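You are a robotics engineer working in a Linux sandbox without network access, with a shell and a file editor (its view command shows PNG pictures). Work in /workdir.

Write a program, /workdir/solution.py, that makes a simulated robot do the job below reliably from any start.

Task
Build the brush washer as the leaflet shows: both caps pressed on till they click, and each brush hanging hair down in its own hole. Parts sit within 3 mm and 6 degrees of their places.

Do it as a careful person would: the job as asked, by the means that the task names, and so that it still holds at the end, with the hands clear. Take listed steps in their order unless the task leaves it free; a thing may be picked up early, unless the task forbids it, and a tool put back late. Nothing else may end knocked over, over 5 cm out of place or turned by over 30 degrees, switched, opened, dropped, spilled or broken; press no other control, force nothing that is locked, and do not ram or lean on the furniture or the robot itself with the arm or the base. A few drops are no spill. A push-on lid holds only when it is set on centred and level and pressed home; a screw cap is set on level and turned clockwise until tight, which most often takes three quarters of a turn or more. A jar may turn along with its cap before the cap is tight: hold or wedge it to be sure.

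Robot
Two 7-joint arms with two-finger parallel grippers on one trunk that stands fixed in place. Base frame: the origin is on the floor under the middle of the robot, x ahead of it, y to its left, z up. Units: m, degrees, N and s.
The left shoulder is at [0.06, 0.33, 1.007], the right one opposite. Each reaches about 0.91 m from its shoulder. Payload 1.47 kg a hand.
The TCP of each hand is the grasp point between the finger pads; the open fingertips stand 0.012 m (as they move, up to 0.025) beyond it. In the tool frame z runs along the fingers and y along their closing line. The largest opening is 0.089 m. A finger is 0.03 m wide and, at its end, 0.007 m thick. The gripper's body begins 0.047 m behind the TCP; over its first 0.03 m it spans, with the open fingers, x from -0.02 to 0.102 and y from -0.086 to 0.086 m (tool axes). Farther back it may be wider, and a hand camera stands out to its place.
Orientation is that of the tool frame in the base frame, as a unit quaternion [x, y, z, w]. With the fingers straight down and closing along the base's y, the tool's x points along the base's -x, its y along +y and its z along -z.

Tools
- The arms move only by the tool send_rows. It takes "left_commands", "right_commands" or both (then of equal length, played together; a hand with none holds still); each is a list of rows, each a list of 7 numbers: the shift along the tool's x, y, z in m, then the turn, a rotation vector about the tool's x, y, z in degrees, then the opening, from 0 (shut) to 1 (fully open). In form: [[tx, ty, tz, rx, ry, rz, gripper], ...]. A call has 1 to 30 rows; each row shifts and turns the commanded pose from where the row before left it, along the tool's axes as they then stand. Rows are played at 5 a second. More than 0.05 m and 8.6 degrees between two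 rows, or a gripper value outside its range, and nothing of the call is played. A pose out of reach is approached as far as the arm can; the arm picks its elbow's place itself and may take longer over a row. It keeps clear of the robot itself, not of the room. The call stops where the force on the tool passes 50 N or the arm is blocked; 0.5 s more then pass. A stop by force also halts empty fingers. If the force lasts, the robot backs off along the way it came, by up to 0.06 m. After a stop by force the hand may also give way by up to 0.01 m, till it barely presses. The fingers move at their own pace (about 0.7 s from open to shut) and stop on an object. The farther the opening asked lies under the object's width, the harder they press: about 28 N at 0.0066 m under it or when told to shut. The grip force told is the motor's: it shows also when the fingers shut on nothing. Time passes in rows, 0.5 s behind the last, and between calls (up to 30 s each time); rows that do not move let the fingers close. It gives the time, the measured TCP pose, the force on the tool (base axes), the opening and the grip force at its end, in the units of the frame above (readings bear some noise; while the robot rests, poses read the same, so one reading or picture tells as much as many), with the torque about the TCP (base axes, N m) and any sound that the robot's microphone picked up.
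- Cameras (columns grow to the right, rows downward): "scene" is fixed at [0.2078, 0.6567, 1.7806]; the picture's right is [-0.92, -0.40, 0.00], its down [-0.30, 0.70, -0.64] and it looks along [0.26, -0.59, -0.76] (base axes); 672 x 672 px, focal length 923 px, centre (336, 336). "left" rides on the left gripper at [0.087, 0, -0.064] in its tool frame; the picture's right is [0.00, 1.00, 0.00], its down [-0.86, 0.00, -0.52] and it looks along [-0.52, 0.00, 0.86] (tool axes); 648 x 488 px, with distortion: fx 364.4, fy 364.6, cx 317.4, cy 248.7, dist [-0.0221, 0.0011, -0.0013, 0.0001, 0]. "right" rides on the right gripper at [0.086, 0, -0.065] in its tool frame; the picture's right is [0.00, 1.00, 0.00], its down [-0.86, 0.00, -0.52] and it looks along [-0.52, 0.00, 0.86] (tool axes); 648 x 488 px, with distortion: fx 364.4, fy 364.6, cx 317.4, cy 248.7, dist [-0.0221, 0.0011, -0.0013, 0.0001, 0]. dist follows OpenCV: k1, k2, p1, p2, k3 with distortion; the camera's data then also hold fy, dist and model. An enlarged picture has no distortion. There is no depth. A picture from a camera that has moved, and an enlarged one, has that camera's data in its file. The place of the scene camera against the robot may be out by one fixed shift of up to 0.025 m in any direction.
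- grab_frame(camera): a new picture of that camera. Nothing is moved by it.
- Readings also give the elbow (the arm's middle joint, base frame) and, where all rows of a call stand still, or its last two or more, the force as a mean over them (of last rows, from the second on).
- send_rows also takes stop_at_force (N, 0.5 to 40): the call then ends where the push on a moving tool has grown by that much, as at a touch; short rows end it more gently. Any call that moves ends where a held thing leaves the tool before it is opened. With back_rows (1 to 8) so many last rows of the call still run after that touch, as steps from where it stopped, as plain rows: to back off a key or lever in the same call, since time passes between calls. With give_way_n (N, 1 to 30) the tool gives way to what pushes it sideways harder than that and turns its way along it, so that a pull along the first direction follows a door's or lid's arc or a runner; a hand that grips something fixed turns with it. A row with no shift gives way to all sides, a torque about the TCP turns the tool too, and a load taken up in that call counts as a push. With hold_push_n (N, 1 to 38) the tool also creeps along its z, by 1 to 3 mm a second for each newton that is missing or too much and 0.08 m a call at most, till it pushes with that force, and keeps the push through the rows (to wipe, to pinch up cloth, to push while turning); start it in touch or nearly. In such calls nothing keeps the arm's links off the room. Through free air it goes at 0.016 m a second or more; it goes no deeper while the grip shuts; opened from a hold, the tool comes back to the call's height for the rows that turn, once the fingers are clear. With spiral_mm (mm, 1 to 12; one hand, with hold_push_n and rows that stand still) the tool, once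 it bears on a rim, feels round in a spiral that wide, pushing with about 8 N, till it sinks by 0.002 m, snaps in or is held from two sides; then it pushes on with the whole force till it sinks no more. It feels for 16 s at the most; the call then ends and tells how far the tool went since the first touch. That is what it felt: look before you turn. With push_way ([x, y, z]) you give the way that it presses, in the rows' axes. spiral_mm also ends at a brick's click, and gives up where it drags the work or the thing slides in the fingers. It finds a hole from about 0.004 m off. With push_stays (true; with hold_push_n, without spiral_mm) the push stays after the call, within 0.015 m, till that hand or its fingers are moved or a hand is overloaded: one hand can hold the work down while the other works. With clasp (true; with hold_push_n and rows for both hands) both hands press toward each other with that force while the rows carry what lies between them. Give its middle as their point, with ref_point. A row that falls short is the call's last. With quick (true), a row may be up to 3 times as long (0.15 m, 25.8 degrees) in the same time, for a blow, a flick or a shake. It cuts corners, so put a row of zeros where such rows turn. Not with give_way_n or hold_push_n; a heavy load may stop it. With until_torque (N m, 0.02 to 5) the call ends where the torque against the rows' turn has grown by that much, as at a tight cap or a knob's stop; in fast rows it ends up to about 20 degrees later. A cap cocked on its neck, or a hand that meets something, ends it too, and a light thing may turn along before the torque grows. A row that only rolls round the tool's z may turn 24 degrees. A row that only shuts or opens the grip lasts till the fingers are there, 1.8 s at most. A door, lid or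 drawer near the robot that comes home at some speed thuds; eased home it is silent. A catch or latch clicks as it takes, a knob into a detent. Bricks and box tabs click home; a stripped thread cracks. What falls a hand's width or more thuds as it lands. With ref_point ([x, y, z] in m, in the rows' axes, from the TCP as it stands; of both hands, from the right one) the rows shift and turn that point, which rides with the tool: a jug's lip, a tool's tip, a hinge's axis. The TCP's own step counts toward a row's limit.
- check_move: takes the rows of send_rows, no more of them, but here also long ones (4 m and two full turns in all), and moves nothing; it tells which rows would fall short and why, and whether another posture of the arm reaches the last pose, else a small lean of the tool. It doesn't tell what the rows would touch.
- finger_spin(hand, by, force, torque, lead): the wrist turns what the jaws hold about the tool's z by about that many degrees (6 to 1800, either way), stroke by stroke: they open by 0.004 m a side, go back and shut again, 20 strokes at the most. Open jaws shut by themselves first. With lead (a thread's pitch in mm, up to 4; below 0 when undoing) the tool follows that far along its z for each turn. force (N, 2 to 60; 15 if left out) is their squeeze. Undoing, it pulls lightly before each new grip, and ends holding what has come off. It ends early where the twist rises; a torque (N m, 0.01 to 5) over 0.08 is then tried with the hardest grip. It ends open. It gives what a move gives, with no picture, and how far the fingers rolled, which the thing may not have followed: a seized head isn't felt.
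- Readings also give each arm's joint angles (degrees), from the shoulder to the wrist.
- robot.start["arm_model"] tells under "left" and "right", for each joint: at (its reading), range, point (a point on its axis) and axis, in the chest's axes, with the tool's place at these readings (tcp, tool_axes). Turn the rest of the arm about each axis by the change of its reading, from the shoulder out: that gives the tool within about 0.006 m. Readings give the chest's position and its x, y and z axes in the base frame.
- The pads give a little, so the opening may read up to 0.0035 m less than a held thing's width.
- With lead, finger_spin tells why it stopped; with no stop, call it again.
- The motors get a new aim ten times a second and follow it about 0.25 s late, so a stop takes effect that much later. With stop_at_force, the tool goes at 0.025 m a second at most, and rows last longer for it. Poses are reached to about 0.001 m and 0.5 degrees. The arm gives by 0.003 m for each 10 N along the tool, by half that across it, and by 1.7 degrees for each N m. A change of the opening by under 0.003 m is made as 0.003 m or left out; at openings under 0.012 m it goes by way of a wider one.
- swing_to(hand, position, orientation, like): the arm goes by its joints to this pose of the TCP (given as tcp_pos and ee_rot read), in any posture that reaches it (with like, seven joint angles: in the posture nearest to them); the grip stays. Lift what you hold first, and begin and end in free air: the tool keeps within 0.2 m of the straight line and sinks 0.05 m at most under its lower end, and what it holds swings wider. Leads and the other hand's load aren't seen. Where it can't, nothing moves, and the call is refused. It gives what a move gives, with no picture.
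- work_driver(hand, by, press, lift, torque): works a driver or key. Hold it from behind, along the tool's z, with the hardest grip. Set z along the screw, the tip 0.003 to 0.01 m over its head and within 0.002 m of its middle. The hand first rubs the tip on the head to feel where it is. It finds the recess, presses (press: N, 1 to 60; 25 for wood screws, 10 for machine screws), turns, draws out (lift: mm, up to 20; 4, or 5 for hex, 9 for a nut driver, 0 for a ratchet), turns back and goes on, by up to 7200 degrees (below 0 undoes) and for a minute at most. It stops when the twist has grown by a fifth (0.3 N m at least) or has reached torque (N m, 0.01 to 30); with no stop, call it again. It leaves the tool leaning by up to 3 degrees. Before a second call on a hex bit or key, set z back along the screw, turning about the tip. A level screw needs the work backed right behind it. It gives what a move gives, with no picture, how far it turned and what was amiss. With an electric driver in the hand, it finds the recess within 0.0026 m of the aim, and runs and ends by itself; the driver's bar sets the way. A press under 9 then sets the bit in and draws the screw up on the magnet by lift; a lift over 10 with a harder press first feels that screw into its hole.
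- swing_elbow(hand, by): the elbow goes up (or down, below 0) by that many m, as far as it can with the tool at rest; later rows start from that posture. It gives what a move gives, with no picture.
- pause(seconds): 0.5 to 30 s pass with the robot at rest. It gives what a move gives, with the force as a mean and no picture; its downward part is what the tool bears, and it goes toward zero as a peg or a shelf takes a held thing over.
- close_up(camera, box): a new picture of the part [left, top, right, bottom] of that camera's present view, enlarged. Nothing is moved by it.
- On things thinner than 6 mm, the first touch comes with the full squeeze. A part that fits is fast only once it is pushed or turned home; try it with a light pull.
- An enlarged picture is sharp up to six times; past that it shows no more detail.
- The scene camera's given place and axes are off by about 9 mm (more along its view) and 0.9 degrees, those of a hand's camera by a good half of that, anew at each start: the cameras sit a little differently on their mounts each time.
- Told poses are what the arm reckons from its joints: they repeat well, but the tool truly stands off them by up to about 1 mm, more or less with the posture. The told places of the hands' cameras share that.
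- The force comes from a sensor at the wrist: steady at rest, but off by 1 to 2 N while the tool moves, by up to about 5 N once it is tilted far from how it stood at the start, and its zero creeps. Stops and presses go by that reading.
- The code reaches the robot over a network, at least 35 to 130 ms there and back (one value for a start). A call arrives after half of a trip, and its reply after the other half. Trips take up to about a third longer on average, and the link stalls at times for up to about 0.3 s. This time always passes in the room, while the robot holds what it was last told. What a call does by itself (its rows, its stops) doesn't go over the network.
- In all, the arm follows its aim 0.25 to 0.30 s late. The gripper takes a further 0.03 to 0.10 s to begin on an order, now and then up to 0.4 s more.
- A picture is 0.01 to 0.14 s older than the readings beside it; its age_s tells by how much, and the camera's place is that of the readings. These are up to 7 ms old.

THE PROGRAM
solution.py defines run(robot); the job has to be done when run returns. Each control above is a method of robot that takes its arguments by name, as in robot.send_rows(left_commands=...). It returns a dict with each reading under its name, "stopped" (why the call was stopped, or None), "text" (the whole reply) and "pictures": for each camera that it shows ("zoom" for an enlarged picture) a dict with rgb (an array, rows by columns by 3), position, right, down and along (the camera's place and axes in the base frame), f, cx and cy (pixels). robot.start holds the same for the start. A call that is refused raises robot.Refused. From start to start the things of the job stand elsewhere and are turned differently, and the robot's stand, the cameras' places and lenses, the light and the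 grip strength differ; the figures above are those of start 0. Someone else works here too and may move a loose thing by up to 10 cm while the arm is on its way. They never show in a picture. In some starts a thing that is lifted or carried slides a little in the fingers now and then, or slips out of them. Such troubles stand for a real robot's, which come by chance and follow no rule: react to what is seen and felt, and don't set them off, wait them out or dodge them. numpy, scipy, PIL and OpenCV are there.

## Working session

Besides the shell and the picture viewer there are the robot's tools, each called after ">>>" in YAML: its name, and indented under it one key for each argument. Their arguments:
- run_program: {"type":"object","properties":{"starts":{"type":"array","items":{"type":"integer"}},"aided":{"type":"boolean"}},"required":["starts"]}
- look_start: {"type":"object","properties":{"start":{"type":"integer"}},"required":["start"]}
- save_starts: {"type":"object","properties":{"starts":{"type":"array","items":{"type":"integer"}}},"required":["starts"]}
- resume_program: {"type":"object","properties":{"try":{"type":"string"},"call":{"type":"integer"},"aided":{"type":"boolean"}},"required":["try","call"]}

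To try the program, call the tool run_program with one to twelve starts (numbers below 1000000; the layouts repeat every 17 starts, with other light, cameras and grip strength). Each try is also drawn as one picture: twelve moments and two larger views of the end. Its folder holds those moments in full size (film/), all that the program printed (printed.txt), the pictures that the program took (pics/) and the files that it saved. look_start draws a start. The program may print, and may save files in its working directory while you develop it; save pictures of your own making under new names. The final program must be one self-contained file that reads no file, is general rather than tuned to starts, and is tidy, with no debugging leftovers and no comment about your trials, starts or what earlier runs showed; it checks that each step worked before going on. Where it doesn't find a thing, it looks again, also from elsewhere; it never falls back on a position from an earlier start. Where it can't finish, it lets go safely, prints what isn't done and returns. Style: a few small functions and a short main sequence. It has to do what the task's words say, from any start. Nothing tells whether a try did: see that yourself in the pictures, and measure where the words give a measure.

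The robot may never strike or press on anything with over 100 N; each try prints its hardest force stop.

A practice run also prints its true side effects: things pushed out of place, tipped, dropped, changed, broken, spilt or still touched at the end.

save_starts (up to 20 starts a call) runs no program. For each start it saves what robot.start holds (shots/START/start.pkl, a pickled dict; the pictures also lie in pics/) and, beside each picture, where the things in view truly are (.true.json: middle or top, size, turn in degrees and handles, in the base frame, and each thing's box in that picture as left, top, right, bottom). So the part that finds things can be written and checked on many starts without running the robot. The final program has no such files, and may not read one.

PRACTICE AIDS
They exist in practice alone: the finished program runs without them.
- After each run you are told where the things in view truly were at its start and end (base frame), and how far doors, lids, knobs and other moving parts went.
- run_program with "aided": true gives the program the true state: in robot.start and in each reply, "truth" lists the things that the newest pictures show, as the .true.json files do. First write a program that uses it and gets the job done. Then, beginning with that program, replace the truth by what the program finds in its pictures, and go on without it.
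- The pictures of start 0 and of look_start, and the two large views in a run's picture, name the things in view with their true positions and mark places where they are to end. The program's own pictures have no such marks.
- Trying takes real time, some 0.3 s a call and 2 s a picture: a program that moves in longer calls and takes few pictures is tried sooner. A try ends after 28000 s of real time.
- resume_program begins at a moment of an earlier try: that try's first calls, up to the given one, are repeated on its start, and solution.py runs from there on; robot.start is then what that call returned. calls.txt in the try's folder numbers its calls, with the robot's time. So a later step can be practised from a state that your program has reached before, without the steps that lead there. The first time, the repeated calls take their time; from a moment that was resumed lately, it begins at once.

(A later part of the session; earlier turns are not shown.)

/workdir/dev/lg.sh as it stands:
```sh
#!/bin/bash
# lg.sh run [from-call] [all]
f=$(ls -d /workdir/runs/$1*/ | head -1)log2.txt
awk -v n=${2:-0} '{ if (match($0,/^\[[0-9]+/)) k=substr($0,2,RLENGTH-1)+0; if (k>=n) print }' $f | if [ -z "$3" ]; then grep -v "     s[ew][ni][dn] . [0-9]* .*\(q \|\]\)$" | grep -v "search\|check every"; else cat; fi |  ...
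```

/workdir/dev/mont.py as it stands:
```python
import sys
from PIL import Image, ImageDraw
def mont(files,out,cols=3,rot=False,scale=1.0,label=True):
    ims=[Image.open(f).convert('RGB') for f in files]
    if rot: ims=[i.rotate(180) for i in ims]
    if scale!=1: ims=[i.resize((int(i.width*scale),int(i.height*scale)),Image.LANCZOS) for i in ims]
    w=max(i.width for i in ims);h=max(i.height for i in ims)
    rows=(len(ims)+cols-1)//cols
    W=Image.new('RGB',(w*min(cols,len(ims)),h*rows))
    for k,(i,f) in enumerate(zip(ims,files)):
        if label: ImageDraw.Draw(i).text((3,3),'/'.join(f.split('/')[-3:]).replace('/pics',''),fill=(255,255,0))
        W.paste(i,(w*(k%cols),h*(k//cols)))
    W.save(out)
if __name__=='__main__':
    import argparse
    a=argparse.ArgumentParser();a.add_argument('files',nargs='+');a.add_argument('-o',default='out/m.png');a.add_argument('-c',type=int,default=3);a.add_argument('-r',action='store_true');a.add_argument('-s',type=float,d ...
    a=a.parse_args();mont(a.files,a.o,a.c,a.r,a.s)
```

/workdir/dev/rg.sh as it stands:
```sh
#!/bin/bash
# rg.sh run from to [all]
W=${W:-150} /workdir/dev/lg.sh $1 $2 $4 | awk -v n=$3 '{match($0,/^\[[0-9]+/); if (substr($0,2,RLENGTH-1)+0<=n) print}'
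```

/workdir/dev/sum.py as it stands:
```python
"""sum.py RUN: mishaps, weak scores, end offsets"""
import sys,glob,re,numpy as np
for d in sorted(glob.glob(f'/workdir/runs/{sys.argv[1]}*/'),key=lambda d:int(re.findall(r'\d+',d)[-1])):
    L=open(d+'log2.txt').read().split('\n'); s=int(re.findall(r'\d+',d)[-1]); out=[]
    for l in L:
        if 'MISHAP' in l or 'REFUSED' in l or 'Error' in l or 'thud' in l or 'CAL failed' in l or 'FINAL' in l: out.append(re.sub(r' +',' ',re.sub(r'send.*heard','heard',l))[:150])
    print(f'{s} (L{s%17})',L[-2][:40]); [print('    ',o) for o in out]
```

>>> run_program:
  starts: [112,113,114,115,116,117,118,119,120,121,122,123]
  aided: true

```text
start 112: the program ran to its end; ended at 568 s after 555 calls; force stops 0; side effects: none; picture: runs/025_start112/film.png
truly, at the start (base frame, m): washer base middle [0.566, -0.031, 0.774], turned -95.0 degrees; rinsing pot middle [0.575, 0.295, 0.792], turned -90.0 degrees; pot sieve middle [0.575, 0.205, 0.801], turned -90.0 degrees; washer post middle [0.665, 0.3, 0.845], turned -90.0 degrees; washer post middle [0.665, 0.24, 0.845], turned -90.0 degrees; brush rail middle [0.676, -0.31, 0.769], turned -90.0 degrees; orange brush middle [0.585, -0.312, 0.778], turned 0.0 degrees; teal brush middle [0.629, -0.312, 0.778], turned 0.0 degrees; pink brush middle [0.541, -0.312, 0.778], turned 0.0 degrees; post cap middle [0.665, 0.15, 0.772], turned -90.0 degrees; post cap middle [0.61, 0.15, 0.772], turned -90.0 degrees; hanging part tray middle [0.61, -0.31, 0.768], turned -90.0 degrees; washer part tray middle [0.61, 0.23, 0.77], turned -90.0 degrees; blank sheet middle [0.58, -0.56, 0.76], its own corners [[0.499, -0.483, 0.761], [0.511, -0.648, 0.761], [0.661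, -0.637, 0.761], [0.649, -0.472, 0.761]], 100% lying open; paper towel middle [0.82, -0.495, 0.76], its own corners [[0.767, -0.414, 0.761], [0.74, -0.551, 0.76], [0.873, -0.577, 0.76], [0.899, -0.439, 0.761]], 100% lying open; flower painting middle [0.893, -0.32, 0.761], its own corners [[0.814, -0.238, 0.762], [0.825, -0.406, 0.763], [0.97, -0.4, 0.762], [0.964, -0.235, 0.762]], 100% lying open
truly, at the end (base frame, m): washer base middle [0.566, -0.031, 0.774], turned -95.0 degrees; rinsing pot middle [0.536, -0.028, 0.8], turned -116.0 degrees; pot sieve middle [0.536, -0.027, 0.813], turned -88.0 degrees; washer post middle [0.665, 0.3, 0.845], turned -90.0 degrees; washer post middle [0.513, -0.15, 0.78], turned 13.0 degrees; brush rail middle [0.676, -0.31, 0.769], turned -90.0 degrees; orange brush middle [0.585, -0.312, 0.778], turned 0.0 degrees; teal brush middle [0.629, -0.312, 0.778], turned 0.0 degrees; pink brush middle [0.542, -0.312, 0.778], turned 0.0 degrees; post cap middle [0.665, 0.15, 0.772], turned -90.0 degrees; post cap middle [0.61, 0.15, 0.772], turned -90.0 degrees; blank sheet middle [0.58, -0.56, 0.76], its own corners [[0.499, -0.483, 0.761], [0.511, -0.648, 0.761], [0.661, -0.637, 0.761], [0.649, -0.472, 0.761]], 100% lying open; hanging part tray middle [0.61, -0.31, 0.768], turned -90.0 degrees; washer part tray middle [0.61, 0.23, 0.77], turned -90.0 degrees
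truly, parts that move: brush drawer slides from 0 (shut) to 300 (open) mm: 0 at the start, 0 to 0 on the way, 0 at the end; mixing flap turns from 0 (shut) to 180 (open) degrees: 180 at the start, 180 to 180 on the way, 180 at the end; tube drawer slides from 0 (shut) to 300 (open) mm: 0 at the start, 0 to 0 on the way, 0 at the end
Trying again: the post slipped out of the fingers.
Trying again: the post is not where it should be.
Trying again: the post is not where it should be.
Trying again: no hand can reach the post.
Trying again: no hand can reach the post.
Trying again: no hand can reach the post.
Stopped: the post could not be put on. Not done: ['post', 'post', 'rail', 'cap', 'cap', 'orange brush', 'teal brush', 'pink brush']

start 113: the program ran to its end; ended at 721 s after 557 calls; force stops 0; side effects: none; picture: runs/025_start113/film.png
truly, at the start (base frame, m): washer base middle [0.473, 0.02, 0.774], turned -90.0 degrees; rinsing pot middle [0.475, 0.345, 0.792], turned -90.0 degrees; pot sieve middle [0.475, 0.255, 0.801], turned -90.0 degrees; washer post middle [0.565, 0.35, 0.845], turned -90.0 degrees; washer post middle [0.565, 0.29, 0.845], turned -90.0 degrees; brush rail middle [0.569, -0.249, 0.769], turned -87.0 degrees; orange brush middle [0.478, -0.256, 0.778], turned 3.0 degrees; teal brush middle [0.522, -0.254, 0.778], turned 3.0 degrees; pink brush middle [0.434, -0.258, 0.778], turned 3.0 degrees; post cap middle [0.565, 0.2, 0.772], turned -90.0 degrees; post cap middle [0.51, 0.2, 0.772], turned -90.0 degrees; washer part tray middle [0.51, 0.28, 0.77], turned -90.0 degrees; hanging part tray middle [0.503, -0.252, 0.768], turned -87.0 degrees; washer leaflet middle [0.715, 0.045, 0.893], turned -90.0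 degrees; brush drawer middle [0.546, 0.09, 0.648], slid to 0.0 (shut 0.0, open 0.3)
truly, at the end (base frame, m): washer base middle [0.473, 0.02, 0.774], turned -90.0 degrees; rinsing pot middle [0.443, 0.02, 0.8], turned -119.0 degrees; pot sieve middle [0.442, 0.02, 0.813], turned -90.0 degrees; washer post middle [0.509, -0.075, 0.853], turned -119.0 degrees; washer post middle [0.509, 0.115, 0.854], turned -105.0 degrees; brush rail middle [0.509, 0.02, 0.918], turned -90.0 degrees; orange brush middle [0.51, 0.069, 0.9], turned 26.0 degrees; teal brush middle [0.508, 0.019, 0.9], turned 15.0 degrees; pink brush middle [0.511, -0.028, 0.9], turned 20.0 degrees; post cap middle [0.509, 0.115, 0.931], turned -82.0 degrees; post cap middle [0.509, -0.076, 0.931], turned -104.0 degrees; blank sheet middle [0.48, -0.51, 0.76], its own corners [[0.399, -0.433, 0.761], [0.411, -0.598, 0.761], [0.56, -0.587, 0.761], [0.549, -0.423, 0.761]], 100% lying open; washer part tray middle [0.51, 0.28, 0.77], turned -90.0 degrees; hanging part tray middle [0.503, -0.252, 0.768], turned -87.0 degrees
truly, parts that move: brush drawer slides from 0 (shut) to 300 (open) mm: 0 at the start, 0 to 0 on the way, 0 at the end; mixing flap turns from 0 (shut) to 180 (open) degrees: 180 at the start, 180 to 180 on the way, 180 at the end
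Trying again: the pot is not where it should be.
Stopped: not every part is seen in its place. Not done: ['post', 'post']

start 114: the program ran to its end; ended at 779 s after 594 calls; force stops 0; side effects: none; picture: runs/025_start114/film.png
truly, at the start (base frame, m): washer base middle [0.626, -0.142, 0.774], turned -89.0 degrees; rinsing pot middle [0.61, 0.19, 0.792], turned -87.0 degrees; pot sieve middle [0.614, 0.1, 0.801], turned -87.0 degrees; washer post middle [0.7, 0.199, 0.845], turned -87.0 degrees; washer post middle [0.703, 0.139, 0.845], turned -87.0 degrees; brush rail middle [0.714, -0.442, 0.769], turned -95.0 degrees; orange brush middle [0.623, -0.436, 0.778], turned -5.0 degrees; teal brush middle [0.667, -0.44, 0.778], turned -5.0 degrees; pink brush middle [0.579, -0.432, 0.778], turned -5.0 degrees; post cap middle [0.706, 0.049, 0.772], turned -87.0 degrees; post cap middle [0.651, 0.047, 0.772], turned -87.0 degrees; washer part tray middle [0.648, 0.126, 0.77], turned -87.0 degrees; washer leaflet middle [0.865, -0.105, 0.893], turned -90.0 degrees; brush drawer middle [0.696, -0.06, 0.648], slid to 0.0 (shut 0.0, open 0.3); blank sheet middle [0.63, -0.66, 0.76], its own corners [[0.549, -0.583, 0.761], [0.561, -0.748, 0.761], [0.71, -0.737, 0.761], [0.699, -0.573, 0.761]], 100% lying open
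truly, at the end (base frame, m): washer base middle [0.626, -0.142, 0.774], turned -89.0 degrees; rinsing pot middle [0.596, -0.143, 0.8], turned -108.0 degrees; pot sieve middle [0.596, -0.143, 0.813], turned -88.0 degrees; washer post middle [0.659, -0.046, 0.853], turned -101.0 degrees; washer post middle [0.663, -0.236, 0.853], turned -100.0 degrees; brush rail middle [0.659, -0.142, 0.918], turned -89.0 degrees; orange brush middle [0.657, -0.095, 0.9], turned 8.0 degrees; teal brush middle [0.659, -0.141, 0.9], turned 8.0 degrees; pink brush middle [0.66, -0.191, 0.9], turned -3.0 degrees; post cap middle [0.658, -0.047, 0.931], turned -97.0 degrees; post cap middle [0.662, -0.236, 0.931], turned -96.0 degrees; hanging part tray middle [0.647, -0.436, 0.768], turned -95.0 degrees
truly, parts that move: brush drawer slides from 0 (shut) to 300 (open) mm: 0 at the start, 0 to 0 on the way, 0 at the end; mixing flap turns from 0 (shut) to 180 (open) degrees: 180 at the start, 180 to 180 on the way, 180 at the end
Trying again: the cap is not where it should be.
Stopped: not every part is seen in its place. Not done: ['post']

start 115: the program ran to its end; ended at 628 s after 490 calls; force stops 0; side effects: none; picture: runs/025_start115/film.png
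truly, at the start (base frame, m): washer base middle [0.526, -0.035, 0.774], turned -96.0 degrees; rinsing pot middle [0.516, 0.307, 0.792], turned -90.0 degrees; pot sieve middle [0.515, 0.217, 0.801], turned -90.0 degrees; washer post middle [0.607, 0.311, 0.845], turned -90.0 degrees; washer post middle [0.606, 0.251, 0.845], turned -90.0 degrees; brush rail middle [0.607, -0.316, 0.769], turned -86.0 degrees; orange brush middle [0.517, -0.324, 0.778], turned 4.0 degrees; teal brush middle [0.561, -0.321, 0.778], turned 4.0 degrees; pink brush middle [0.473, -0.326, 0.778], turned 4.0 degrees; post cap middle [0.605, 0.161, 0.772], turned -90.0 degrees; post cap middle [0.55, 0.162, 0.772], turned -90.0 degrees; washer part tray middle [0.551, 0.242, 0.77], turned -90.0 degrees; hanging part tray middle [0.541, -0.32, 0.768], turned -86.0 degrees; washer leaflet middle [0.765, -0.005, 0.893], turned -90.0 degrees; brush drawer middle [0.596, 0.04, 0.648], slid to 0.0 (shut 0.0, open 0.3)
truly, at the end (base frame, m): washer base middle [0.526, -0.035, 0.774], turned -96.0 degrees; rinsing pot middle [0.497, -0.031, 0.8], turned -158.0 degrees; pot sieve middle [0.496, -0.032, 0.813], turned -96.0 degrees; washer post middle [0.551, -0.133, 0.853], turned -112.0 degrees; washer post middle [0.572, 0.055, 0.853], turned -96.0 degrees; brush rail middle [0.562, -0.039, 0.918], turned -97.0 degrees; orange brush middle [0.569, 0.008, 0.9], turned 20.0 degrees; teal brush middle [0.563, -0.04, 0.9], turned 9.0 degrees; pink brush middle [0.558, -0.086, 0.9], turned 14.0 degrees; post cap middle [0.572, 0.056, 0.931], turned -88.0 degrees; post cap middle [0.551, -0.133, 0.931], turned -103.0 degrees; blank sheet middle [0.53, -0.56, 0.76], its own corners [[0.449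, -0.483, 0.761], [0.461, -0.648, 0.761], [0.61, -0.637, 0.761], [0.599, -0.473, 0.761]], 100% lying open; hanging part tray middle [0.539, -0.321, 0.768], turned -87.0 degrees; washer part tray middle [0.551, 0.242, 0.77], turned -90.0 degrees
truly, parts that move: brush drawer slides from 0 (shut) to 300 (open) mm: 0 at the start, 0 to 0 on the way, 0 at the end; mixing flap turns from 0 (shut) to 180 (open) degrees: 180 at the start, 180 to 180 on the way, 180 at the end
Trying again: the pot is not where it should be.
Stopped: not every part is seen in its place. Not done: ['post', 'post', 'rail']

start 116: the program ran to its end; ended at 763 s after 575 calls; force stops 0; side effects: none; picture: runs/025_start116/film.png
truly, at the start (base frame, m): washer base middle [0.592, 0.006, 0.774], turned -98.0 degrees; rinsing pot middle [0.56, 0.354, 0.792], turned -87.0 degrees; pot sieve middle [0.565, 0.264, 0.801], turned -87.0 degrees; washer post middle [0.65, 0.364, 0.845], turned -87.0 degrees; washer post middle [0.653, 0.305, 0.845], turned -87.0 degrees; brush rail middle [0.666, -0.261, 0.769], turned -88.0 degrees; orange brush middle [0.575, -0.266, 0.778], turned 2.0 degrees; teal brush middle [0.619, -0.265, 0.778], turned 2.0 degrees; pink brush middle [0.531, -0.268, 0.778], turned 2.0 degrees; post cap middle [0.658, 0.215, 0.772], turned -87.0 degrees; post cap middle [0.603, 0.212, 0.772], turned -87.0 degrees; hanging part tray middle [0.6, -0.263, 0.768], turned -88.0 degrees
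truly, at the end (base frame, m): washer base middle [0.592, 0.006, 0.774], turned -98.0 degrees; rinsing pot middle [0.562, 0.01, 0.8], turned -113.0 degrees; pot sieve middle [0.561, 0.009, 0.813], turned -98.0 degrees; washer post middle [0.641, 0.095, 0.853], turned -109.0 degrees; washer post middle [0.615, -0.093, 0.853], turned -109.0 degrees; brush rail middle [0.63, 0.001, 0.918], turned -98.0 degrees; orange brush middle [0.635, 0.049, 0.9], turned 21.0 degrees; teal brush middle [0.63, 0.002, 0.9], turned -4.0 degrees; pink brush middle [0.624, -0.047, 0.9], turned -4.0 degrees; post cap middle [0.642, 0.095, 0.931], turned -101.0 degrees; post cap middle [0.617, -0.093, 0.931], turned -83.0 degrees; blank sheet middle [0.58, -0.51, 0.76], its own corners [[0.499, -0.433, 0.761], [0.511, -0.598, 0.761], [0.66, -0.587, 0.761], [0.649, -0.423, 0.761]], 100% lying open; washer part tray middle [0.598, 0.291, 0.77], turned -87.0 degrees; hanging part tray middle [0.602, -0.263, 0.768], turned -88.0 degrees
truly, parts that move: brush drawer slides from 0 (shut) to 300 (open) mm: 0 at the start, 0 to 0 on the way, 0 at the end; mixing flap turns from 0 (shut) to 180 (open) degrees: 180 at the start, 180 to 180 on the way, 180 at the end
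Stopped: not every part is seen in its place. Not done: ['post', 'rail']

start 117: the program ran to its end; ended at 736 s after 582 calls; force stops 0; side effects: none; picture: runs/025_start117/film.png
truly, at the start (base frame, m): washer base middle [0.645, 0.007, 0.774], turned -84.0 degrees; rinsing pot middle [0.622, 0.351, 0.792], turned -90.0 degrees; pot sieve middle [0.621, 0.261, 0.801], turned -90.0 degrees; washer post middle [0.712, 0.355, 0.845], turned -90.0 degrees; washer post middle [0.712, 0.295, 0.845], turned -90.0 degrees; brush rail middle [0.72, -0.278, 0.769], turned -90.0 degrees; orange brush middle [0.629, -0.28, 0.778], turned 0.0 degrees; teal brush middle [0.673, -0.28, 0.778], turned 0.0 degrees; pink brush middle [0.585, -0.281, 0.778], turned 0.0 degrees; post cap middle [0.711, 0.205, 0.772], turned -90.0 degrees; post cap middle [0.656, 0.206, 0.772], turned -90.0 degrees; blank sheet middle [0.63, -0.51, 0.76], its own corners [[0.549, -0.433, 0.761], [0.561, -0.598, 0.761], [0.71, -0.587, 0.761], [0.699, -0.423, 0.761]], 100% lying open
truly, at the end (base frame, m): washer base middle [0.645, 0.007, 0.774], turned -84.0 degrees; rinsing pot middle [0.614, 0.005, 0.8], turned -114.0 degrees; pot sieve middle [0.613, 0.005, 0.813], turned -85.0 degrees; washer post middle [0.669, 0.106, 0.853], turned -100.0 degrees; washer post middle [0.691, -0.083, 0.853], turned -113.0 degrees; brush rail middle [0.68, 0.012, 0.918], turned -83.0 degrees; orange brush middle [0.675, 0.059, 0.9], turned 12.0 degrees; teal brush middle [0.681, 0.011, 0.9], turned 12.0 degrees; pink brush middle [0.686, -0.037, 0.9], turned 14.0 degrees; post cap middle [0.668, 0.106, 0.931], turned -90.0 degrees; post cap middle [0.691, -0.083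, 0.931], turned -102.0 degrees; blank sheet middle [0.63, -0.51, 0.76], its own corners [[0.549, -0.433, 0.761], [0.561, -0.598, 0.761], [0.71, -0.587, 0.761], [0.699, -0.423, 0.761]], 100% lying open; hanging part tray middle [0.654, -0.278, 0.768], turned -90.0 degrees; washer part tray middle [0.656, 0.285, 0.77], turned -90.0 degrees
truly, parts that move: brush drawer slides from 0 (shut) to 300 (open) mm: 0 at the start, 0 to 0 on the way, 0 at the end; mixing flap turns from 0 (shut) to 180 (open) degrees: 180 at the start, 180 to 180 on the way, 180 at the end
Trying again: the sieve is not where it should be.
Stopped: not every part is seen in its place. Not done: ['post']

start 118: the program ran to its end; ended at 704 s after 546 calls; force stops 0; side effects: none; picture: runs/025_start118/film.png
truly, at the start (base frame, m): washer base middle [0.531, 0.008, 0.774], turned -84.0 degrees; rinsing pot middle [0.523, 0.376, 0.792], turned -91.0 degrees; pot sieve middle [0.521, 0.286, 0.801], turned -91.0 degrees; washer post middle [0.614, 0.379, 0.845], turned -91.0 degrees; washer post middle [0.612, 0.319, 0.845], turned -91.0 degrees; brush rail middle [0.624, -0.294, 0.769], turned -89.0 degrees; orange brush middle [0.534, -0.297, 0.778], turned 1.0 degrees; teal brush middle [0.578, -0.296, 0.778], turned 1.0 degrees; pink brush middle [0.49, -0.298, 0.778], turned 1.0 degrees; post cap middle [0.61, 0.229, 0.772], turned -91.0 degrees; post cap middle [0.555, 0.23, 0.772], turned -91.0 degrees; washer part tray middle [0.557, 0.31, 0.77], turned -91.0 degrees; hanging part tray middle [0.558, -0.295, 0.768], turned -89.0 degrees; washer leaflet middle [0.765, 0.045, 0.893], turned -90.0 degrees; brush drawer middle [0.596, 0.09,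 0.648], slid to 0.0 (shut 0.0, open 0.3)
truly, at the end (base frame, m): washer base middle [0.531, 0.008, 0.774], turned -84.0 degrees; rinsing pot middle [0.501, 0.005, 0.8], turned -103.0 degrees; pot sieve middle [0.502, 0.004, 0.813], turned -89.0 degrees; washer post middle [0.557, 0.106, 0.853], turned -120.0 degrees; washer post middle [0.577, -0.083, 0.853], turned -115.0 degrees; brush rail middle [0.567, 0.012, 0.918], turned -84.0 degrees; orange brush middle [0.563, 0.058, 0.9], turned 28.0 degrees; teal brush middle [0.568, 0.012, 0.9], turned 13.0 degrees; pink brush middle [0.571, -0.036, 0.9], turned 13.0 degrees; post cap middle [0.558, 0.107, 0.931], turned -86.0 degrees; post cap middle [0.576, -0.084, 0.931], turned -120.0 degrees; blank sheet middle [0.53, -0.51, 0.76], its own corners [[0.449, -0.433, 0.761], [0.461, -0.598, 0.761], [0.611, -0.587, 0.761], [0.599, -0.422, 0.761]], 100% lying open; washer part tray middle [0.557, 0.31, 0.77], turned -91.0 degrees; hanging part tray middle [0.554, -0.295, 0.768], turned -90.0 degrees
truly, parts that move: brush drawer slides from 0 (shut) to 300 (open) mm: 0 at the start, 0 to 0 on the way, 0 at the end; mixing flap turns from 0 (shut) to 180 (open) degrees: 180 at the start, 180 to 180 on the way, 180 at the end

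start 119: the program ran to its end; ended at 764 s after 554 calls; force stops 0; side effects: none; picture: runs/025_start119/film.png
truly, at the start (base frame, m): washer base middle [0.623, -0.052, 0.774], turned -91.0 degrees; rinsing pot middle [0.569, 0.291, 0.792], turned -95.0 degrees; pot sieve middle [0.561, 0.202, 0.801], turned -95.0 degrees; washer post middle [0.659, 0.288, 0.845], turned -95.0 degrees; washer post middle [0.654, 0.229, 0.845], turned -95.0 degrees; brush rail middle [0.667, -0.322, 0.769], turned -93.0 degrees; orange brush middle [0.577, -0.319, 0.778], turned -3.0 degrees; teal brush middle [0.621, -0.321, 0.778], turned -3.0 degrees; pink brush middle [0.533, -0.316, 0.778], turned -3.0 degrees; post cap middle [0.645, 0.139, 0.772], turned -95.0 degrees; post cap middle [0.591, 0.144, 0.772], turned -95.0 degrees; hanging part tray middle [0.601, -0.318, 0.768], turned -93.0 degrees
truly, at the end (base frame, m): washer base middle [0.623, -0.052, 0.774], turned -91.0 degrees; rinsing pot middle [0.593, -0.051, 0.8], turned -106.0 degrees; pot sieve middle [0.592, -0.052, 0.813], turned -91.0 degrees; washer post middle [0.655, -0.147, 0.853], turned -109.0 degrees; washer post middle [0.66, 0.042, 0.853], turned -97.0 degrees; brush rail middle [0.656, -0.052, 0.918], turned -92.0 degrees; orange brush middle [0.657, -0.006, 0.9], turned 13.0 degrees; teal brush middle [0.657, -0.052, 0.9], turned -8.0 degrees; pink brush middle [0.654, -0.099, 0.9], turned -8.0 degrees; post cap middle [0.659, 0.042, 0.931], turned -92.0 degrees; post cap middle [0.654, -0.147, 0.931], turned -105.0 degrees; blank sheet middle [0.58, -0.56, 0.76], its own corners [[0.499, -0.483, 0.761], [0.511, -0.648, 0.761], [0.66, -0.637, 0.761],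 [0.649, -0.473, 0.761]], 100% lying open; hanging part tray middle [0.604, -0.318, 0.768], turned -93.0 degrees; washer part tray middle [0.598, 0.224, 0.77], turned -95.0 degrees
truly, parts that move: brush drawer slides from 0 (shut) to 300 (open) mm: 0 at the start, 0 to 0 on the way, 0 at the end; mixing flap turns from 0 (shut) to 180 (open) degrees: 180 at the start, 180 to 180 on the way, 180 at the end
Stopped: not every part is seen in its place. Not done: ['post', 'post']

start 120: the program ran to its end; ended at 752 s after 573 calls; force stops 0; side effects: none; picture: runs/025_start120/film.png
truly, at the start (base frame, m): washer base middle [0.524, -0.148, 0.774], turned -86.0 degrees; rinsing pot middle [0.508, 0.191, 0.792], turned -92.0 degrees; pot sieve middle [0.504, 0.101, 0.801], turned -92.0 degrees; washer post middle [0.598, 0.193, 0.845], turned -92.0 degrees; washer post middle [0.596, 0.133, 0.845], turned -92.0 degrees; brush rail middle [0.61, -0.423, 0.769], turned -86.0 degrees; orange brush middle [0.52, -0.431, 0.778], turned 4.0 degrees; teal brush middle [0.564, -0.428, 0.778], turned 4.0 degrees; pink brush middle [0.476, -0.434, 0.778], turned 4.0 degrees; post cap middle [0.592, 0.043, 0.772], turned -92.0 degrees; post cap middle [0.537, 0.045, 0.772], turned -92.0 degrees; washer part tray middle [0.54, 0.125, 0.77], turned -92.0 degrees; hanging part tray middle [0.544, -0.428, 0.768], turned -86.0 degrees; washer leaflet middle [0.765, -0.105, 0.893], turned -90.0 degrees; brush drawer middle [0.596, -0.06, 0.648], slid to 0.0 (shut 0.0, open 0.3); blank sheet middle [0.53, -0.66, 0.76], its own corners [[0.449, -0.583, 0.761], [0.461, -0.748, 0.761], [0.61, -0.737, 0.761], [0.599, -0.573, 0.761]], 100%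 lying open
truly, at the end (base frame, m): washer base middle [0.524, -0.148, 0.774], turned -86.0 degrees; rinsing pot middle [0.494, -0.15, 0.8], turned -102.0 degrees; pot sieve middle [0.493, -0.151, 0.813], turned -86.0 degrees; washer post middle [0.566, -0.24, 0.853], turned -120.0 degrees; washer post middle [0.552, -0.051, 0.853], turned -97.0 degrees; brush rail middle [0.557, -0.146, 0.918], turned -86.0 degrees; orange brush middle [0.554, -0.099, 0.9], turned 11.0 degrees; teal brush middle [0.556, -0.146, 0.9], turned 10.0 degrees; pink brush middle [0.56, -0.195, 0.9], turned 4.0 degrees; post cap middle [0.551, -0.051, 0.931], turned -86.0 degrees; post cap middle [0.564, -0.24, 0.931], turned -105.0 degrees; hanging part tray middle [0.542, -0.428, 0.768], turned -86.0 degrees; blank sheet middle [0.53, -0.66, 0.76], its own corners [[0.449, -0.583, 0.761], [0.461, -0.748, 0.761], [0.61, -0.737, 0.761], [0.599, -0.573, 0.761]], 100% lying open
truly, parts that move: brush drawer slides from 0 (shut) to 300 (open) mm: 0 at the start, 0 to 0 on the way, 0 at the end; mixing flap turns from 0 (shut) to 180 (open) degrees: 180 at the start, 180 to 180 on the way, 180 at the end
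Stopped: not every part is seen in its place. Not done: ['post']

start 121: the program ran to its end; ended at 797 s after 653 calls; force stops 1, the hardest at 84 N; side effects: none; picture: runs/025_start121/film.png
truly, at the start (base frame, m): washer base middle [0.676, -0.081, 0.774], turned -86.0 degrees; rinsing pot middle [0.61, 0.26, 0.792], turned -92.0 degrees; pot sieve middle [0.607, 0.171, 0.801], turned -92.0 degrees; washer post middle [0.701, 0.263, 0.845], turned -92.0 degrees; washer post middle [0.699, 0.203, 0.845], turned -92.0 degrees; brush rail middle [0.726, -0.36, 0.769], turned -90.0 degrees; orange brush middle [0.635, -0.362, 0.778], turned 0.0 degrees; teal brush middle [0.679, -0.362, 0.778], turned 0.0 degrees; pink brush middle [0.591, -0.362, 0.778], turned 0.0 degrees; post cap middle [0.696, 0.113, 0.772], turned -92.0 degrees; post cap middle [0.641, 0.115, 0.772], turned -92.0 degrees; washer part tray middle [0.643, 0.195, 0.77], turned -92.0 degrees; blank sheet middle [0.63, -0.61, 0.76], its own corners [[0.549, -0.533, 0.761], [0.561, -0.698, 0.761], [0.71, -0.687, 0.761], [0.699, -0.523, 0.761]], 100% lying open
truly, at the end (base frame, m): washer base middle [0.676, -0.081, 0.774], turned -86.0 degrees; rinsing pot middle [0.646, -0.083, 0.8], turned -105.0 degrees; pot sieve middle [0.639, -0.097, 0.814], turned -83.0 degrees; washer post middle [0.71, 0.01, 0.854], turned -95.0 degrees; washer post middle [0.731, -0.187, 0.853], turned -120.0 degrees; brush rail middle [0.728, -0.09, 0.918], turned -81.0 degrees; orange brush middle [0.635, -0.362, 0.778], turned 0.0 degrees; teal brush middle [0.679, -0.362, 0.778], turned 0.0 degrees; pink brush middle [0.591, -0.362, 0.778], turned 0.0 degrees; post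 cap middle [0.697, 0.11, 0.772], turned -96.0 degrees; post cap middle [0.745, -0.184, 0.929], turned -102.0 degrees; hanging part tray middle [0.66, -0.36, 0.768], turned -90.0 degrees; blank sheet middle [0.63, -0.61, 0.76], its own corners [[0.549, -0.533, 0.761], [0.561, -0.698, 0.761], [0.71, -0.687, 0.761], [0.699, -0.523, 0.761]], 100% lying open
truly, parts that move: brush drawer slides from 0 (shut) to 300 (open) mm: 0 at the start, 0 to 0 on the way, 0 at the end
Trying again: the sieve is not where it should be.
Trying again: the right arm was stopped: stopped in row 2 (right hand): the force on the tool passed its limit at 84 N (the readings are from after the stop); the commanded pose is now the measured one.
Trying again: the post is not in its place.
Trying again: the post is not in its place.
Trying again: the post is not in its place.
Trying again: the post is not in its place.
Trying again: the post is not in its place.
Stopped: the cap could not be put on. Not done: ['cap', 'orange brush', 'teal brush', 'pink brush']

start 122: the program ran to its end; ended at 682 s after 494 calls; force stops 0; side effects: none; picture: runs/025_start122/film.png
truly, at the start (base frame, m): washer base middle [0.674, -0.089, 0.774], turned -94.0 degrees; rinsing pot middle [0.619, 0.268, 0.792], turned -90.0 degrees; pot sieve middle [0.619, 0.178, 0.801], turned -90.0 degrees; washer post middle [0.71, 0.273, 0.845], turned -90.0 degrees; washer post middle [0.709, 0.213, 0.845], turned -90.0 degrees; brush rail middle [0.708, -0.377, 0.769], turned -89.0 degrees; orange brush middle [0.617, -0.38, 0.778], turned 1.0 degrees; teal brush middle [0.661, -0.38, 0.778], turned 1.0 degrees; pink brush middle [0.573, -0.381, 0.778], turned 1.0 degrees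; post cap middle [0.708, 0.123, 0.772], turned -90.0 degrees; post cap middle [0.653, 0.123, 0.772], turned -90.0 degrees; washer part tray middle [0.654, 0.203, 0.77], turned -90.0 degrees; hanging part tray middle [0.642, -0.378, 0.768], turned -89.0 degrees
truly, at the end (base frame, m): washer base middle [0.674, -0.089, 0.774], turned -94.0 degrees; rinsing pot middle [0.645, -0.086, 0.8], turned -113.0 degrees; pot sieve middle [0.645, -0.086, 0.813], turned -94.0 degrees; washer post middle [0.717, 0.004, 0.853], turned -96.0 degrees; washer post middle [0.703, -0.186, 0.853], turned -125.0 degrees; brush rail middle [0.711, -0.091, 0.918], turned -94.0 degrees; orange brush middle [0.713, -0.044, 0.9], turned 9.0 degrees; teal brush middle [0.71, -0.09, 0.9], turned -1.0 degrees; pink brush middle [0.707, -0.139, 0.9], turned 2.0 degrees; post cap middle [0.717, 0.005, 0.931], turned -94.0 degrees; post cap middle [0.703, -0.186, 0.931], turned -105.0 degrees; hanging part tray middle [0.642, -0.378, 0.768], turned -89.0 degrees; blank sheet middle [0.63, -0.61, 0.76], its own corners [[0.549, -0.533, 0.761], [0.561, -0.698, 0.761], [0.71, -0.687, 0.761], [0.699, -0.523, 0.761]], 100% lying open
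truly, parts that move: brush drawer slides from 0 (shut) to 300 (open) mm: 0 at the start, 0 to 0 on the way, 0 at the end; mixing flap turns from 0 (shut) to 180 (open) degrees: 180 at the start, 180 to 180 on the way, 180 at the end

start 123: the program ran to its end; ended at 740 s after 570 calls; force stops 0; side effects: none; picture: runs/025_start123/film.png
truly, at the start (base frame, m): washer base middle [0.695, -0.083, 0.774], turned -92.0 degrees; rinsing pot middle [0.666, 0.258, 0.792], turned -93.0 degrees; pot sieve middle [0.661, 0.168, 0.801], turned -93.0 degrees; washer post middle [0.757, 0.258, 0.845], turned -93.0 degrees; washer post middle [0.753, 0.198, 0.845], turned -93.0 degrees; brush rail middle [0.769, -0.399, 0.769], turned -90.0 degrees; orange brush middle [0.678, -0.401, 0.778], turned 0.0 degrees; teal brush middle [0.722, -0.401, 0.778], turned 0.0 degrees; pink brush middle [0.634, -0.401, 0.778], turned 0.0 degrees; post cap middle [0.748, 0.108, 0.772], turned -93.0 degrees; post cap middle [0.693, 0.111, 0.772], turned -93.0 degrees; blank sheet middle [0.68, -0.61, 0.76], its own corners [[0.599, -0.533, 0.761], [0.611, -0.698, 0.761], [0.76, -0.687, 0.761], [0.749, -0.523, 0.761]], 100% lying open
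truly, at the end (base frame, m): washer base middle [0.695, -0.083, 0.774], turned -92.0 degrees; rinsing pot middle [0.665, -0.083, 0.8], turned -101.0 degrees; pot sieve middle [0.665, -0.082, 0.813], turned -92.0 degrees; washer post middle [0.727, -0.178, 0.853], turned -110.0 degrees; washer post middle [0.734, 0.011, 0.853], turned -93.0 degrees; brush rail middle [0.732, -0.083, 0.918], turned 88.0 degrees; orange brush middle [0.734, -0.036, 0.9], turned 4.0 degrees; teal brush middle [0.731, -0.082, 0.9], turned 1.0 degrees; pink brush middle [0.729, -0.132, 0.9], turned 5.0 degrees; post cap middle [0.734, 0.012, 0.931], turned -98.0 degrees; post cap middle [0.728, -0.177, 0.931], turned -107.0 degrees; hanging part tray middle [0.702, -0.399, 0.768], turned -90.0 degrees
truly, parts that move: brush drawer slides from 0 (shut) to 300 (open) mm: 0 at the start, 0 to 0 on the way, 0 at the end; mixing flap turns from 0 (shut) to 180 (open) degrees: 180 at the start, 180 to 180 on the way, 180 at the end
Stopped: not every part is seen in its place. Not done: ['post']
```

```bash
cd /workdir
python3 dev/sum.py 025 | cut -c1-140 | grep -v "not in its place\|not every\|no hand"; grep -n "84 N" runs/025_start121/log2.txt | cut -c1-60
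```

```text
112 (L10) [555 568s] END real 717 cpu 76
     [174 217s] MISHAP the post slipped out of the fingers
     [220 264s] MISHAP the post is not where it should be
     [338 375s] MISHAP the post is not where it should be
     [555 568s] MISHAP the post could not be put on
113 (L11) [557 721s] END real 918 cpu 62
     [111 127s] MISHAP the pot is not where it should be
     [462 579s] FINAL before pot0.1 sie1.0 pos0.6 pos0.6 rai0.1 cap1.1 cap0.2 ora1.4 tea1.5 pin0.9
     [523 679s] FINAL after pot0.1 sie1.0 pos0.6 pos0.6 rai0.1 cap1.1 cap0.3 ora1.5 tea1.5 pin1.9
114 (L12) [594 779s] END real 996 cpu 62
     [324 388s] MISHAP the cap is not where it should be
     [471 597s] FINAL before pot0.3 sie0.3 pos3.3 pos1.5 rai2.5 cap4.5 cap1.5 ora3.1 tea3.0 pin4.9
     [560 740s] FINAL after pot0.3 sie0.3 pos1.4 pos0.9 rai3.1 cap2.3 cap1.9 ora4.3 tea3.0 pin3.7
115 (L13) [490 628s] END real 816 cpu 56
     [97 120s] MISHAP the pot is not where it should be
     [447 571s] FINAL before pot1.0 sie0.5 pos0.7 pos0.9 rai0.3 cap0.5 cap1.0 ora1.8 tea1.5 pin1.9
     [456 589s] FINAL after pot0.9 sie0.5 pos0.8 pos1.0 rai0.3 cap0.6 cap1.2 ora1.7 tea1.5 pin2.0
116 (L14) [575 763s] END real 1012 cpu 59
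     [452 575s] FINAL before pot0.4 sie1.8 pos0.8 pos0.5 rai2.5 cap2.7 cap1.5 ora0.8 tea2.6 pin3.1
     [541 721s] FINAL after pot0.4 sie1.4 pos1.3 pos1.9 rai2.3 cap0.9 cap2.8 ora1.4 tea2.3 pin2.3
117 (L15) [582 736s] END real 952 cpu 61
     [150 162s] MISHAP the sieve is not where it should be
     [473 575s] FINAL before pot1.6 sie2.4 pos0.9 pos2.0 rai2.2 cap1.7 cap3.3 ora2.5 tea2.5 pin2.0
     [548 697s] FINAL after pot1.8 sie2.6 pos0.8 pos1.3 rai1.2 cap0.6 cap2.1 ora0.4 tea0.2 pin0.4
118 (L16) [546 704s] END real 908 cpu 58
     [440 548s] FINAL before pot0.4 sie1.0 pos1.0 pos1.2 rai0.2 cap1.6 cap2.0 ora1.8 tea1.2 pin1.2
     [515 665s] FINAL after pot0.4 sie1.0 pos0.9 pos1.1 rai0.2 cap2.2 cap2.0 ora2.4 tea1.2 pin1.2
119 (L0) [554 764s] END real 987 cpu 59
     [431 572s] FINAL before pot0.1 sie1.5 pos1.5 pos2.9 rai4.5 cap2.3 cap5.1 ora4.0 tea3.5 pin4.8
     [520 721s] FINAL after pot0.4 sie1.2 pos2.3 pos1.0 rai3.1 cap3.2 cap1.9 ora3.2 tea2.1 pin4.4
120 (L1) [573 752s] END real 994 cpu 60
     [449 569s] FINAL before pot0.5 sie1.2 pos1.9 pos0.8 rai3.5 cap4.0 cap1.2 ora2.0 tea3.5 pin5.0
     [539 714s] FINAL after pot0.3 sie1.7 pos1.3 pos2.7 rai2.9 cap1.5 cap3.7 ora3.4 tea3.9 pin2.8
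121 (L2) [653 797s] END real 1073 cpu 79
     [157 178s] MISHAP the sieve is not where it should be
     [351 422s] heard: thud stops so far: 1, the hardest at 84 N stopped in row 2 (right hand): the force on the tool passed its limit at 84
     [351 422s] MISHAP the right arm was stopped: stopped in row 2 (right hand): the force on the tool passed its limit at 84 N (the reading
     [653 797s] MISHAP the cap could not be put on
122 (L3) [494 682s] END real 863 cpu 55
     [439 591s] FINAL before pot1.0 sie1.0 pos1.3 pos1.6 rai1.0 cap1.2 cap2.4 ora0.9 tea2.0 pin1.4
     [463 641s] FINAL after pot1.2 sie1.2 pos0.7 pos1.1 rai1.3 cap0.5 cap2.0 ora0.5 tea1.7 pin0.9
123 (L4) [570 740s] END real 961 cpu 57
     [446 556s] FINAL before pot0.8 sie0.2 pos1.1 pos1.2 rai2.3 cap2.0 cap2.5 ora2.7 tea2.0 pin1.2
     [536 702s] FINAL after pot1.1 sie0.1 pos1.4 pos0.8 rai1.7 cap2.3 cap1.5 ora1.3 tea2.3 pin0.4
298:[351 422s]     send r 2 [710.7  90.1 898.3] F [4.9, -4.4
299:[351 422s] MISHAP the right arm was stopped: stopped in 
300:[352 423s]     send r 1 [703.3 105.  896. ] F [2.4, -1.1
301:[353 424s]     send r 3 [702.7 105.  999.6] F [2.4, -0.5
302:[354 425s]     send r 1 [ 702.9  104.9 1000. ] F [2.6, -
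303:[355 430s]     send r 20 [ 420.5 -450.5 1100. ] F [2.3, 
304:[356 435s]     swin r 0 [ 419.2 -449.6 1100. ] F [2.3, -
305:[357 439s]     send l 13 [ 657.9  125.9 1078.7] F [0.5, 
308:[362 446s]     send l 13 [ 420.5  450.5 1100.9] F [0.4, 
311:[364 452s]     send r 23 [689.9 109.5 894.4] F [2.2, -1.
313:[367 455s]     send r 3 [689.7 109.6 823.6] F [2.4, -0.3
315:[370 457s]     send r 1 [689.3 109.9 818.3] F [2.8, -0.8
316:[371 458s]     send r 1 [688.7 109.6 810.8] F [2.4, -0.7
317:[372 459s]     send r 4 [688.7 109.4 793.4] F [2.4, -1.1
318:[373 460s]     send r 1 [688.6 109.4 793.6] F [2.4, -1.1
319:[374 461s]     send r 2 [689.  109.6 813.9] F [2.4, -0.7
320:[375 464s]     send r 10 [656.2  -7.7 986.9] F [2.7, -1.
324:[380 468s]     send r 4 [691.4  16.5 974. ] F [2.6, -1.0
325:[381 469s]     send r 1 [690.1  15.4 971. ] F [2.6, -0.7
326:[382 470s]     send r 1 [690.9  15.9 966. ] F [2.7, -1.0
327:[383 470s]     send r 1 [690.4  16.7 964.2] F [2.6, -1.0
328:[384 471s]     send r 2 [690.9  16.2 957.2] F [2.9, -0.6
329:[385 472s]     send r 1 [696.2  15.7 958. ] F [0.7, 1.4,
330:[386 473s]     send r 3 [697.4  14.  958.1] F [2.3, -0.6
331:[387 475s]     send r 4 [697.6  13.3 988.5] F [2.6, -0.8
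332:[388 476s]     send r 4 [658.1  -6.1 987.4] F [2.6, -0.5
335:[391 480s]     send r 7 [ 640.6  -96.7 1080.9] F [1.9, -
339:[398 487s]     send r 7 [657.6  -5.7 986.7] F [2.4, -1.1
342:[401 491s]     send r 7 [ 639.2  -96.5 1081.2] F [1.9, -
348:[410 500s]     send r 14 [686.6 108.7 822.3] F [2.3, -0.
349:[411 501s]     send r 1 [689.4 109.9 817. ] F [2.4, -0.7
350:[412 502s]     send r 1 [688.2 109.6 813.8] F [2.7, -0.8
351:[413 504s]     send r 5 [689.2 109.6 793.5] F [2.1, -0.4
352:[414 505s]     send r 1 [688.9 109.8 792.7] F [2.6, -0.8
353:[415 506s]     send r 3 [688.7 109.8 867.4] F [2.5, -0.7
354:[416 507s]     send r 1 [688.7 110.  867.4] F [2.6, -0.8
355:[417 508s]     send r 1 [688.7 110.  867.4] F [2.3, -0.8
356:[418 509s]     send r 4 [688.3 110.3 999.7] F [2.4, -0.5
357:[419 510s]     send r 1 [ 688.3  110.1 1000.1] F [2.5, -
358:[420 515s]     send r 20 [ 419.4 -449.5 1101.2] F [2.2, 
359:[421 519s]     send l 13 [ 658.4  125.3 1079.9] F [0.2, 
363:[428 526s]     send l 13 [ 419.4  450.4 1100.6] F [0.1, 
366:[430 531s]     send l 18 [691.9 116.8 893.3] F [0.6, -0.
368:[433 534s]     send l 3 [689.7 114.9 823.8] F [0.1, -0.7
370:[436 536s]     send l 1 [689.6 114.4 817.7] F [0.3, -0.7
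371:[437 537s]     send l 1 [689.2 115.2 811.3] F [0.2, -0.7
372:[438 538s]     send l 4 [689.3 115.9 793.2] F [0.2, -0.7
373:[439 540s]     send l 1 [689.3 115.8 793.2] F [0.2, -0.5
374:[440 541s]     send l 2 [689.3 115.8 813.4] F [0.1, -0.7
375:[441 543s]     send l 9 [657.   37.9 988.8] F [0.1, -0.8
378:[444 547s]     send l 8 [ 644.   -59.8 1078. ] F [0.3, -
385:[457 558s]     send l 8 [657.1  38.  987.2] F [0.0, -0.3
388:[460 562s]     send l 8 [ 644.3  -59.2 1079.4] F [0.2, -
394:[469 572s]     send l 13 [687.8 114.8 822.8] F [0.2, -0.
395:[470 572s]     send l 1 [688.8 115.6 817.2] F [0.3, -0.7
396:[471 573s]     send l 1 [689.  115.6 813.3] F [0.1, -0.7
397:[472 575s]     send l 5 [689.7 114.2 793. ] F [0.4, -0.4
398:[473 576s]     send l 1 [689.7 114.2 792.9] F [0.4, -0.6
399:[474 577s]     send l 3 [689.  115.2 868.5] F [-0.1, -0.
400:[475 578s]     send l 1 [689.3 115.  868. ] F [0.3, -0.4
401:[476 579s]     send l 1 [689.3 115.  868.1] F [0.3, -0.3
402:[477 580s]     send l 4 [ 689.8  115.4 1000.5] F [0.5, -
403:[478 581s]     send l 1 [689.9 115.1 999.8] F [0.3, -0.6
404:[479 585s]     send l 15 [ 420.   450.2 1100.7] F [0.4, 
405:[480 588s]     send l 13 [ 660.4  124.7 1079.5] F [0.1, 
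408:[485 595s]     send l 13 [ 420.9  450.9 1098.7] F [0.3, 
411:[487 600s]     send l 18 [688.8 112.5 892.3] F [0.5, -0.
413:[490 602s]     send l 2 [689.5 112.6 823.6] F [0.4, -1.0
415:[493 604s]     send l 1 [690.1 112.7 817.2] F [0.2, -0.6
416:[494 605s]     send l 1 [688.3 113.1 811.9] F [0.5, -0.8
417:[495 606s]     send l 4 [690.4 112.9 793.7] F [0.3, -0.9
418:[496 608s]     send l 1 [690.3 112.6 793.7] F [0.3, -0.6
419:[497 608s]     send l 2 [690.1 112.7 813.1] F [0.2, -0.7
420:[498 611s]     send l 9 [658.3  38.5 988.4] F [0.4, -0.8
423:[501 615s]     send l 8 [ 643.8  -59.8 1079.1] F [0.1, -
428:[510 623s]     send l 8 [659.2  37.7 987.6] F [-0.1, -0.
431:[513 627s]     send l 8 [ 643.9  -59.7 1079.2] F [0.2, -
437:[522 636s]     send l 13 [689.9 112.5 824.1] F [0.4, -1.
438:[523 637s]     send l 1 [690.5 113.2 817.5] F [0.1, -0.8
439:[524 638s]     send l 1 [690.2 112.3 814.1] F [0.2, -0.6
440:[525 640s]     send l 5 [690.5 112.3 793.9] F [0.3, -0.7
441:[526 641s]     send l 1 [690.3 112.3 793.1] F [0.4, -0.9
442:[527 642s]     send l 3 [690.  112.7 867.9] F [0.3, -0.7
443:[528 643s]     send l 1 [690.2 111.9 868.3] F [0.3, -0.7
444:[529 644s]     send l 1 [690.2 111.9 868.3] F [0.1, -0.5
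445:[530 646s]     send l 4 [ 690.4  111.4 1000.1] F [0.3, -
446:[531 646s]     send l 1 [690.2 111.3 999.9] F [0.2, -0.8
447:[532 650s]     send l 15 [ 421.2  450.2 1101. ] F [0.0, 
448:[533 654s]     send l 13 [ 660.6  124.3 1080.5] F [0.1, 
451:[538 660s]     send l 13 [ 420.1  450.3 1099.1] F [0.0, 
454:[540 665s]     send l 18 [689.9 114.6 892.7] F [0.3, -0.
456:[543 667s]     send l 2 [690.6 113.6 824.7] F [0.2, -1.7
458:[546 669s]     send l 1 [689.6 113.1 816.9] F [0.1, -0.5
459:[547 670s]     send l 1 [689.7 112.8 812.1] F [0.2, -0.6
460:[548 672s]     send l 4 [689.8 113.2 793.8] F [0.0, -0.4
461:[549 673s]     send l 1 [689.7 113.2 793.7] F [0.1, -0.6
462:[550 674s]     send l 2 [689.5 114.2 813.7] F [0.4, -0.8
463:[551 677s]     send l 9 [657.7  37.6 987.7] F [0.1, -0.7
466:[554 680s]     send l 8 [ 643.1  -59.5 1078.7] F [0.0, -
472:[565 690s]     send l 8 [657.4  38.1 987.9] F [0.1, -0.7
475:[568 694s]     send l 8 [ 645.   -59.4 1080.4] F [0.2, -
481:[577 704s]     send l 13 [689.7 113.1 823.7] F [0.3, -1.
482:[578 704s]     send l 1 [689.6 113.6 818.1] F [-0.4, -0.
483:[579 705s]     send l 1 [689.1 112.8 812.9] F [0.3, -0.8
484:[580 706s]     send l 4 [690.7 112.9 794.4] F [0.3, -0.8
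485:[581 708s]     send l 1 [690.7 112.9 794.4] F [0.2, -0.9
486:[582 709s]     send l 3 [689.6 113.4 867.8] F [0.0, -1.5
487:[583 710s]     send l 1 [690.3 113.3 869.3] F [0.2, -0.7
488:[584 711s]     send l 1 [690.3 113.3 869.3] F [0.1, -0.9
489:[585 712s]     send l 4 [ 689.7  112.8 1000.1] F [0.4, -
490:[586 713s]     send l 1 [ 689.7  112.7 1000. ] F [0.0, -
491:[587 717s]     send l 15 [ 420.7  450.9 1099.6] F [0.1, 
492:[588 720s]     send l 13 [ 662.3  123.5 1079.7] F [0.3, 
495:[593 726s]     send l 13 [ 420.4  451.  1100.9] F [0.4, 
498:[595 733s]     send r 23 [690.6 108.1 893.8] F [2.7, -0.
500:[598 736s]     send r 2 [690.2 107.  823.5] F [2.1, -0.6
502:[601 738s]     send r 1 [690.4 107.1 818.6] F [2.7, -1.0
503:[602 740s]     send r 1 [689.2 107.2 809.8] F [2.5, -0.7
504:[603 741s]     send r 4 [689.1 107.2 793.7] F [2.4, -0.8
505:[604 742s]     send r 1 [689.2 107.3 793.9] F [2.5, -0.7
506:[605 743s]     send r 2 [689.4 107.4 814.2] F [2.4, -0.8
507:[606 746s]     send r 9 [658.3  -6.8 987.1] F [2.5, -0.5
511:[611 750s]     send r 4 [691.8  16.  974.6] F [2.9, -0.7
512:[612 751s]     send r 1 [691.9  15.9 970.5] F [2.6, -1.1
513:[613 751s]     send r 1 [691.8  16.7 968.2] F [2.5, -1.2
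514:[614 752s]     send r 1 [691.8  16.8 963.8] F [2.5, -0.6
515:[615 753s]     send r 2 [692.3  15.9 958.2] F [2.8, -0.8
516:[616 754s]     send r 1 [698.2  13.5 958.6] F [2.2, -0.6
517:[617 755s]     send r 2 [698.2  13.7 956.9] F [2.1, -0.5
518:[618 756s]     send r 4 [698.4  13.1 986.6] F [2.7, -1.0
519:[619 758s]     send r 4 [658.9  -6.1 988.3] F [2.6, -0.9
522:[622 762s]     send r 7 [ 637.5  -96.5 1081.1] F [1.6, -
527:[631 770s]     send r 7 [657.9  -5.6 986.7] F [2.2, -1.0
530:[634 773s]     send r 7 [ 639.1  -97.  1080.8] F [1.9, -
536:[643 782s]     send r 14 [689.1 107.3 823.6] F [2.1, -0.
537:[644 783s]     send r 1 [690.3 107.3 817.7] F [2.4, -1.0
538:[645 784s]     send r 1 [689.  106.7 813.1] F [2.7, -1.2
539:[646 786s]     send r 4 [690.3 106.8 794.2] F [2.4, -1.0
540:[647 786s]     send r 1 [690.3 106.7 794.2] F [2.4, -1.1
541:[648 788s]     send r 3 [691.  106.9 868.9] F [2.6, -0.5
542:[649 789s]     send r 1 [690.8 107.2 868.7] F [2.3, -0.8
543:[650 790s]     send r 1 [690.8 107.2 868.6] F [2.5, -0.5
544:[651 791s]     send r 4 [691.  106.6 999.5] F [2.5, -0.8
545:[652 792s]     send r 1 [690.5 107.5 999.9] F [2.1, -0.6
546:[653 797s]     send r 20 [ 420.8 -450.1 1102.8] F [2.2, 
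```

```bash
cd /workdir && W=190 dev/rg.sh 025_start121 343 351 all; ls runs/025_start121/v3[45]*; python3 dev/mont.py runs/025_start121/v350*.jpg runs/025_start121/v361*.jpg -c 2 -s 0.8 -o out/a.png
```

```text
[343 407s] send r 1 [ 709.5 -177.1 967.4] F [2.7, -1.1, 0.9] w 0.0 22 q 
[344 408s] send r 2 [ 709.7 -177.2 1027.2] F [2.7, -0.8, -0.4] w 0.0 22 q 
[345 410s] send r 1 [ 709.8 -176.9 1027.3] F [2.7, -0.7, -0.5] w 88.8 0 q 
[346 413s] send r 13 [ 418. -448. 1101.6] F [2.3, -0.6, -0.4] w 88.8 0 q [-137, 65, 140, 138, -46, 68, 18]
[346 413s] ===== cap
[347 413s] check every row is in reach
[347 413s] PLAN cap right grip [0] head 33 roll 0.00 ext 0.547 crowd 2.5; head 20 roll 0.00 ext 0.501 crowd 0.4; 1.9s
[348 419s] send r 23 [692.9 108.6 897.3] F [2.4, -0.3, 3.8] w 88.8 0 q [-121, -47, 153, 85, 56, 11, -38]
[350 420s] see cap 0.88 at [695.5 112.5 764. ] moved [-0.6 -0.3 -0. ] [-0. 0. -6.] err [-0.5 -0.5 -0. ] tilt 0
[351 422s] send r 2 [710.7 90.1 898.3] F [4.9, -4.4, 1.8] w 49.6 0 q heard: thud stops so far: 1, the hardest at 84 N stopped in row 2 (right hand): the force on the tool passed its limit at
[351 422s] MISHAP the right arm was stopped: stopped in row 2 (right hand): the force on the tool passed its limit at 84 N (the readings are from after the stop); the commanded pose is now t
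runs/025_start121/v350_cap.jpg
```

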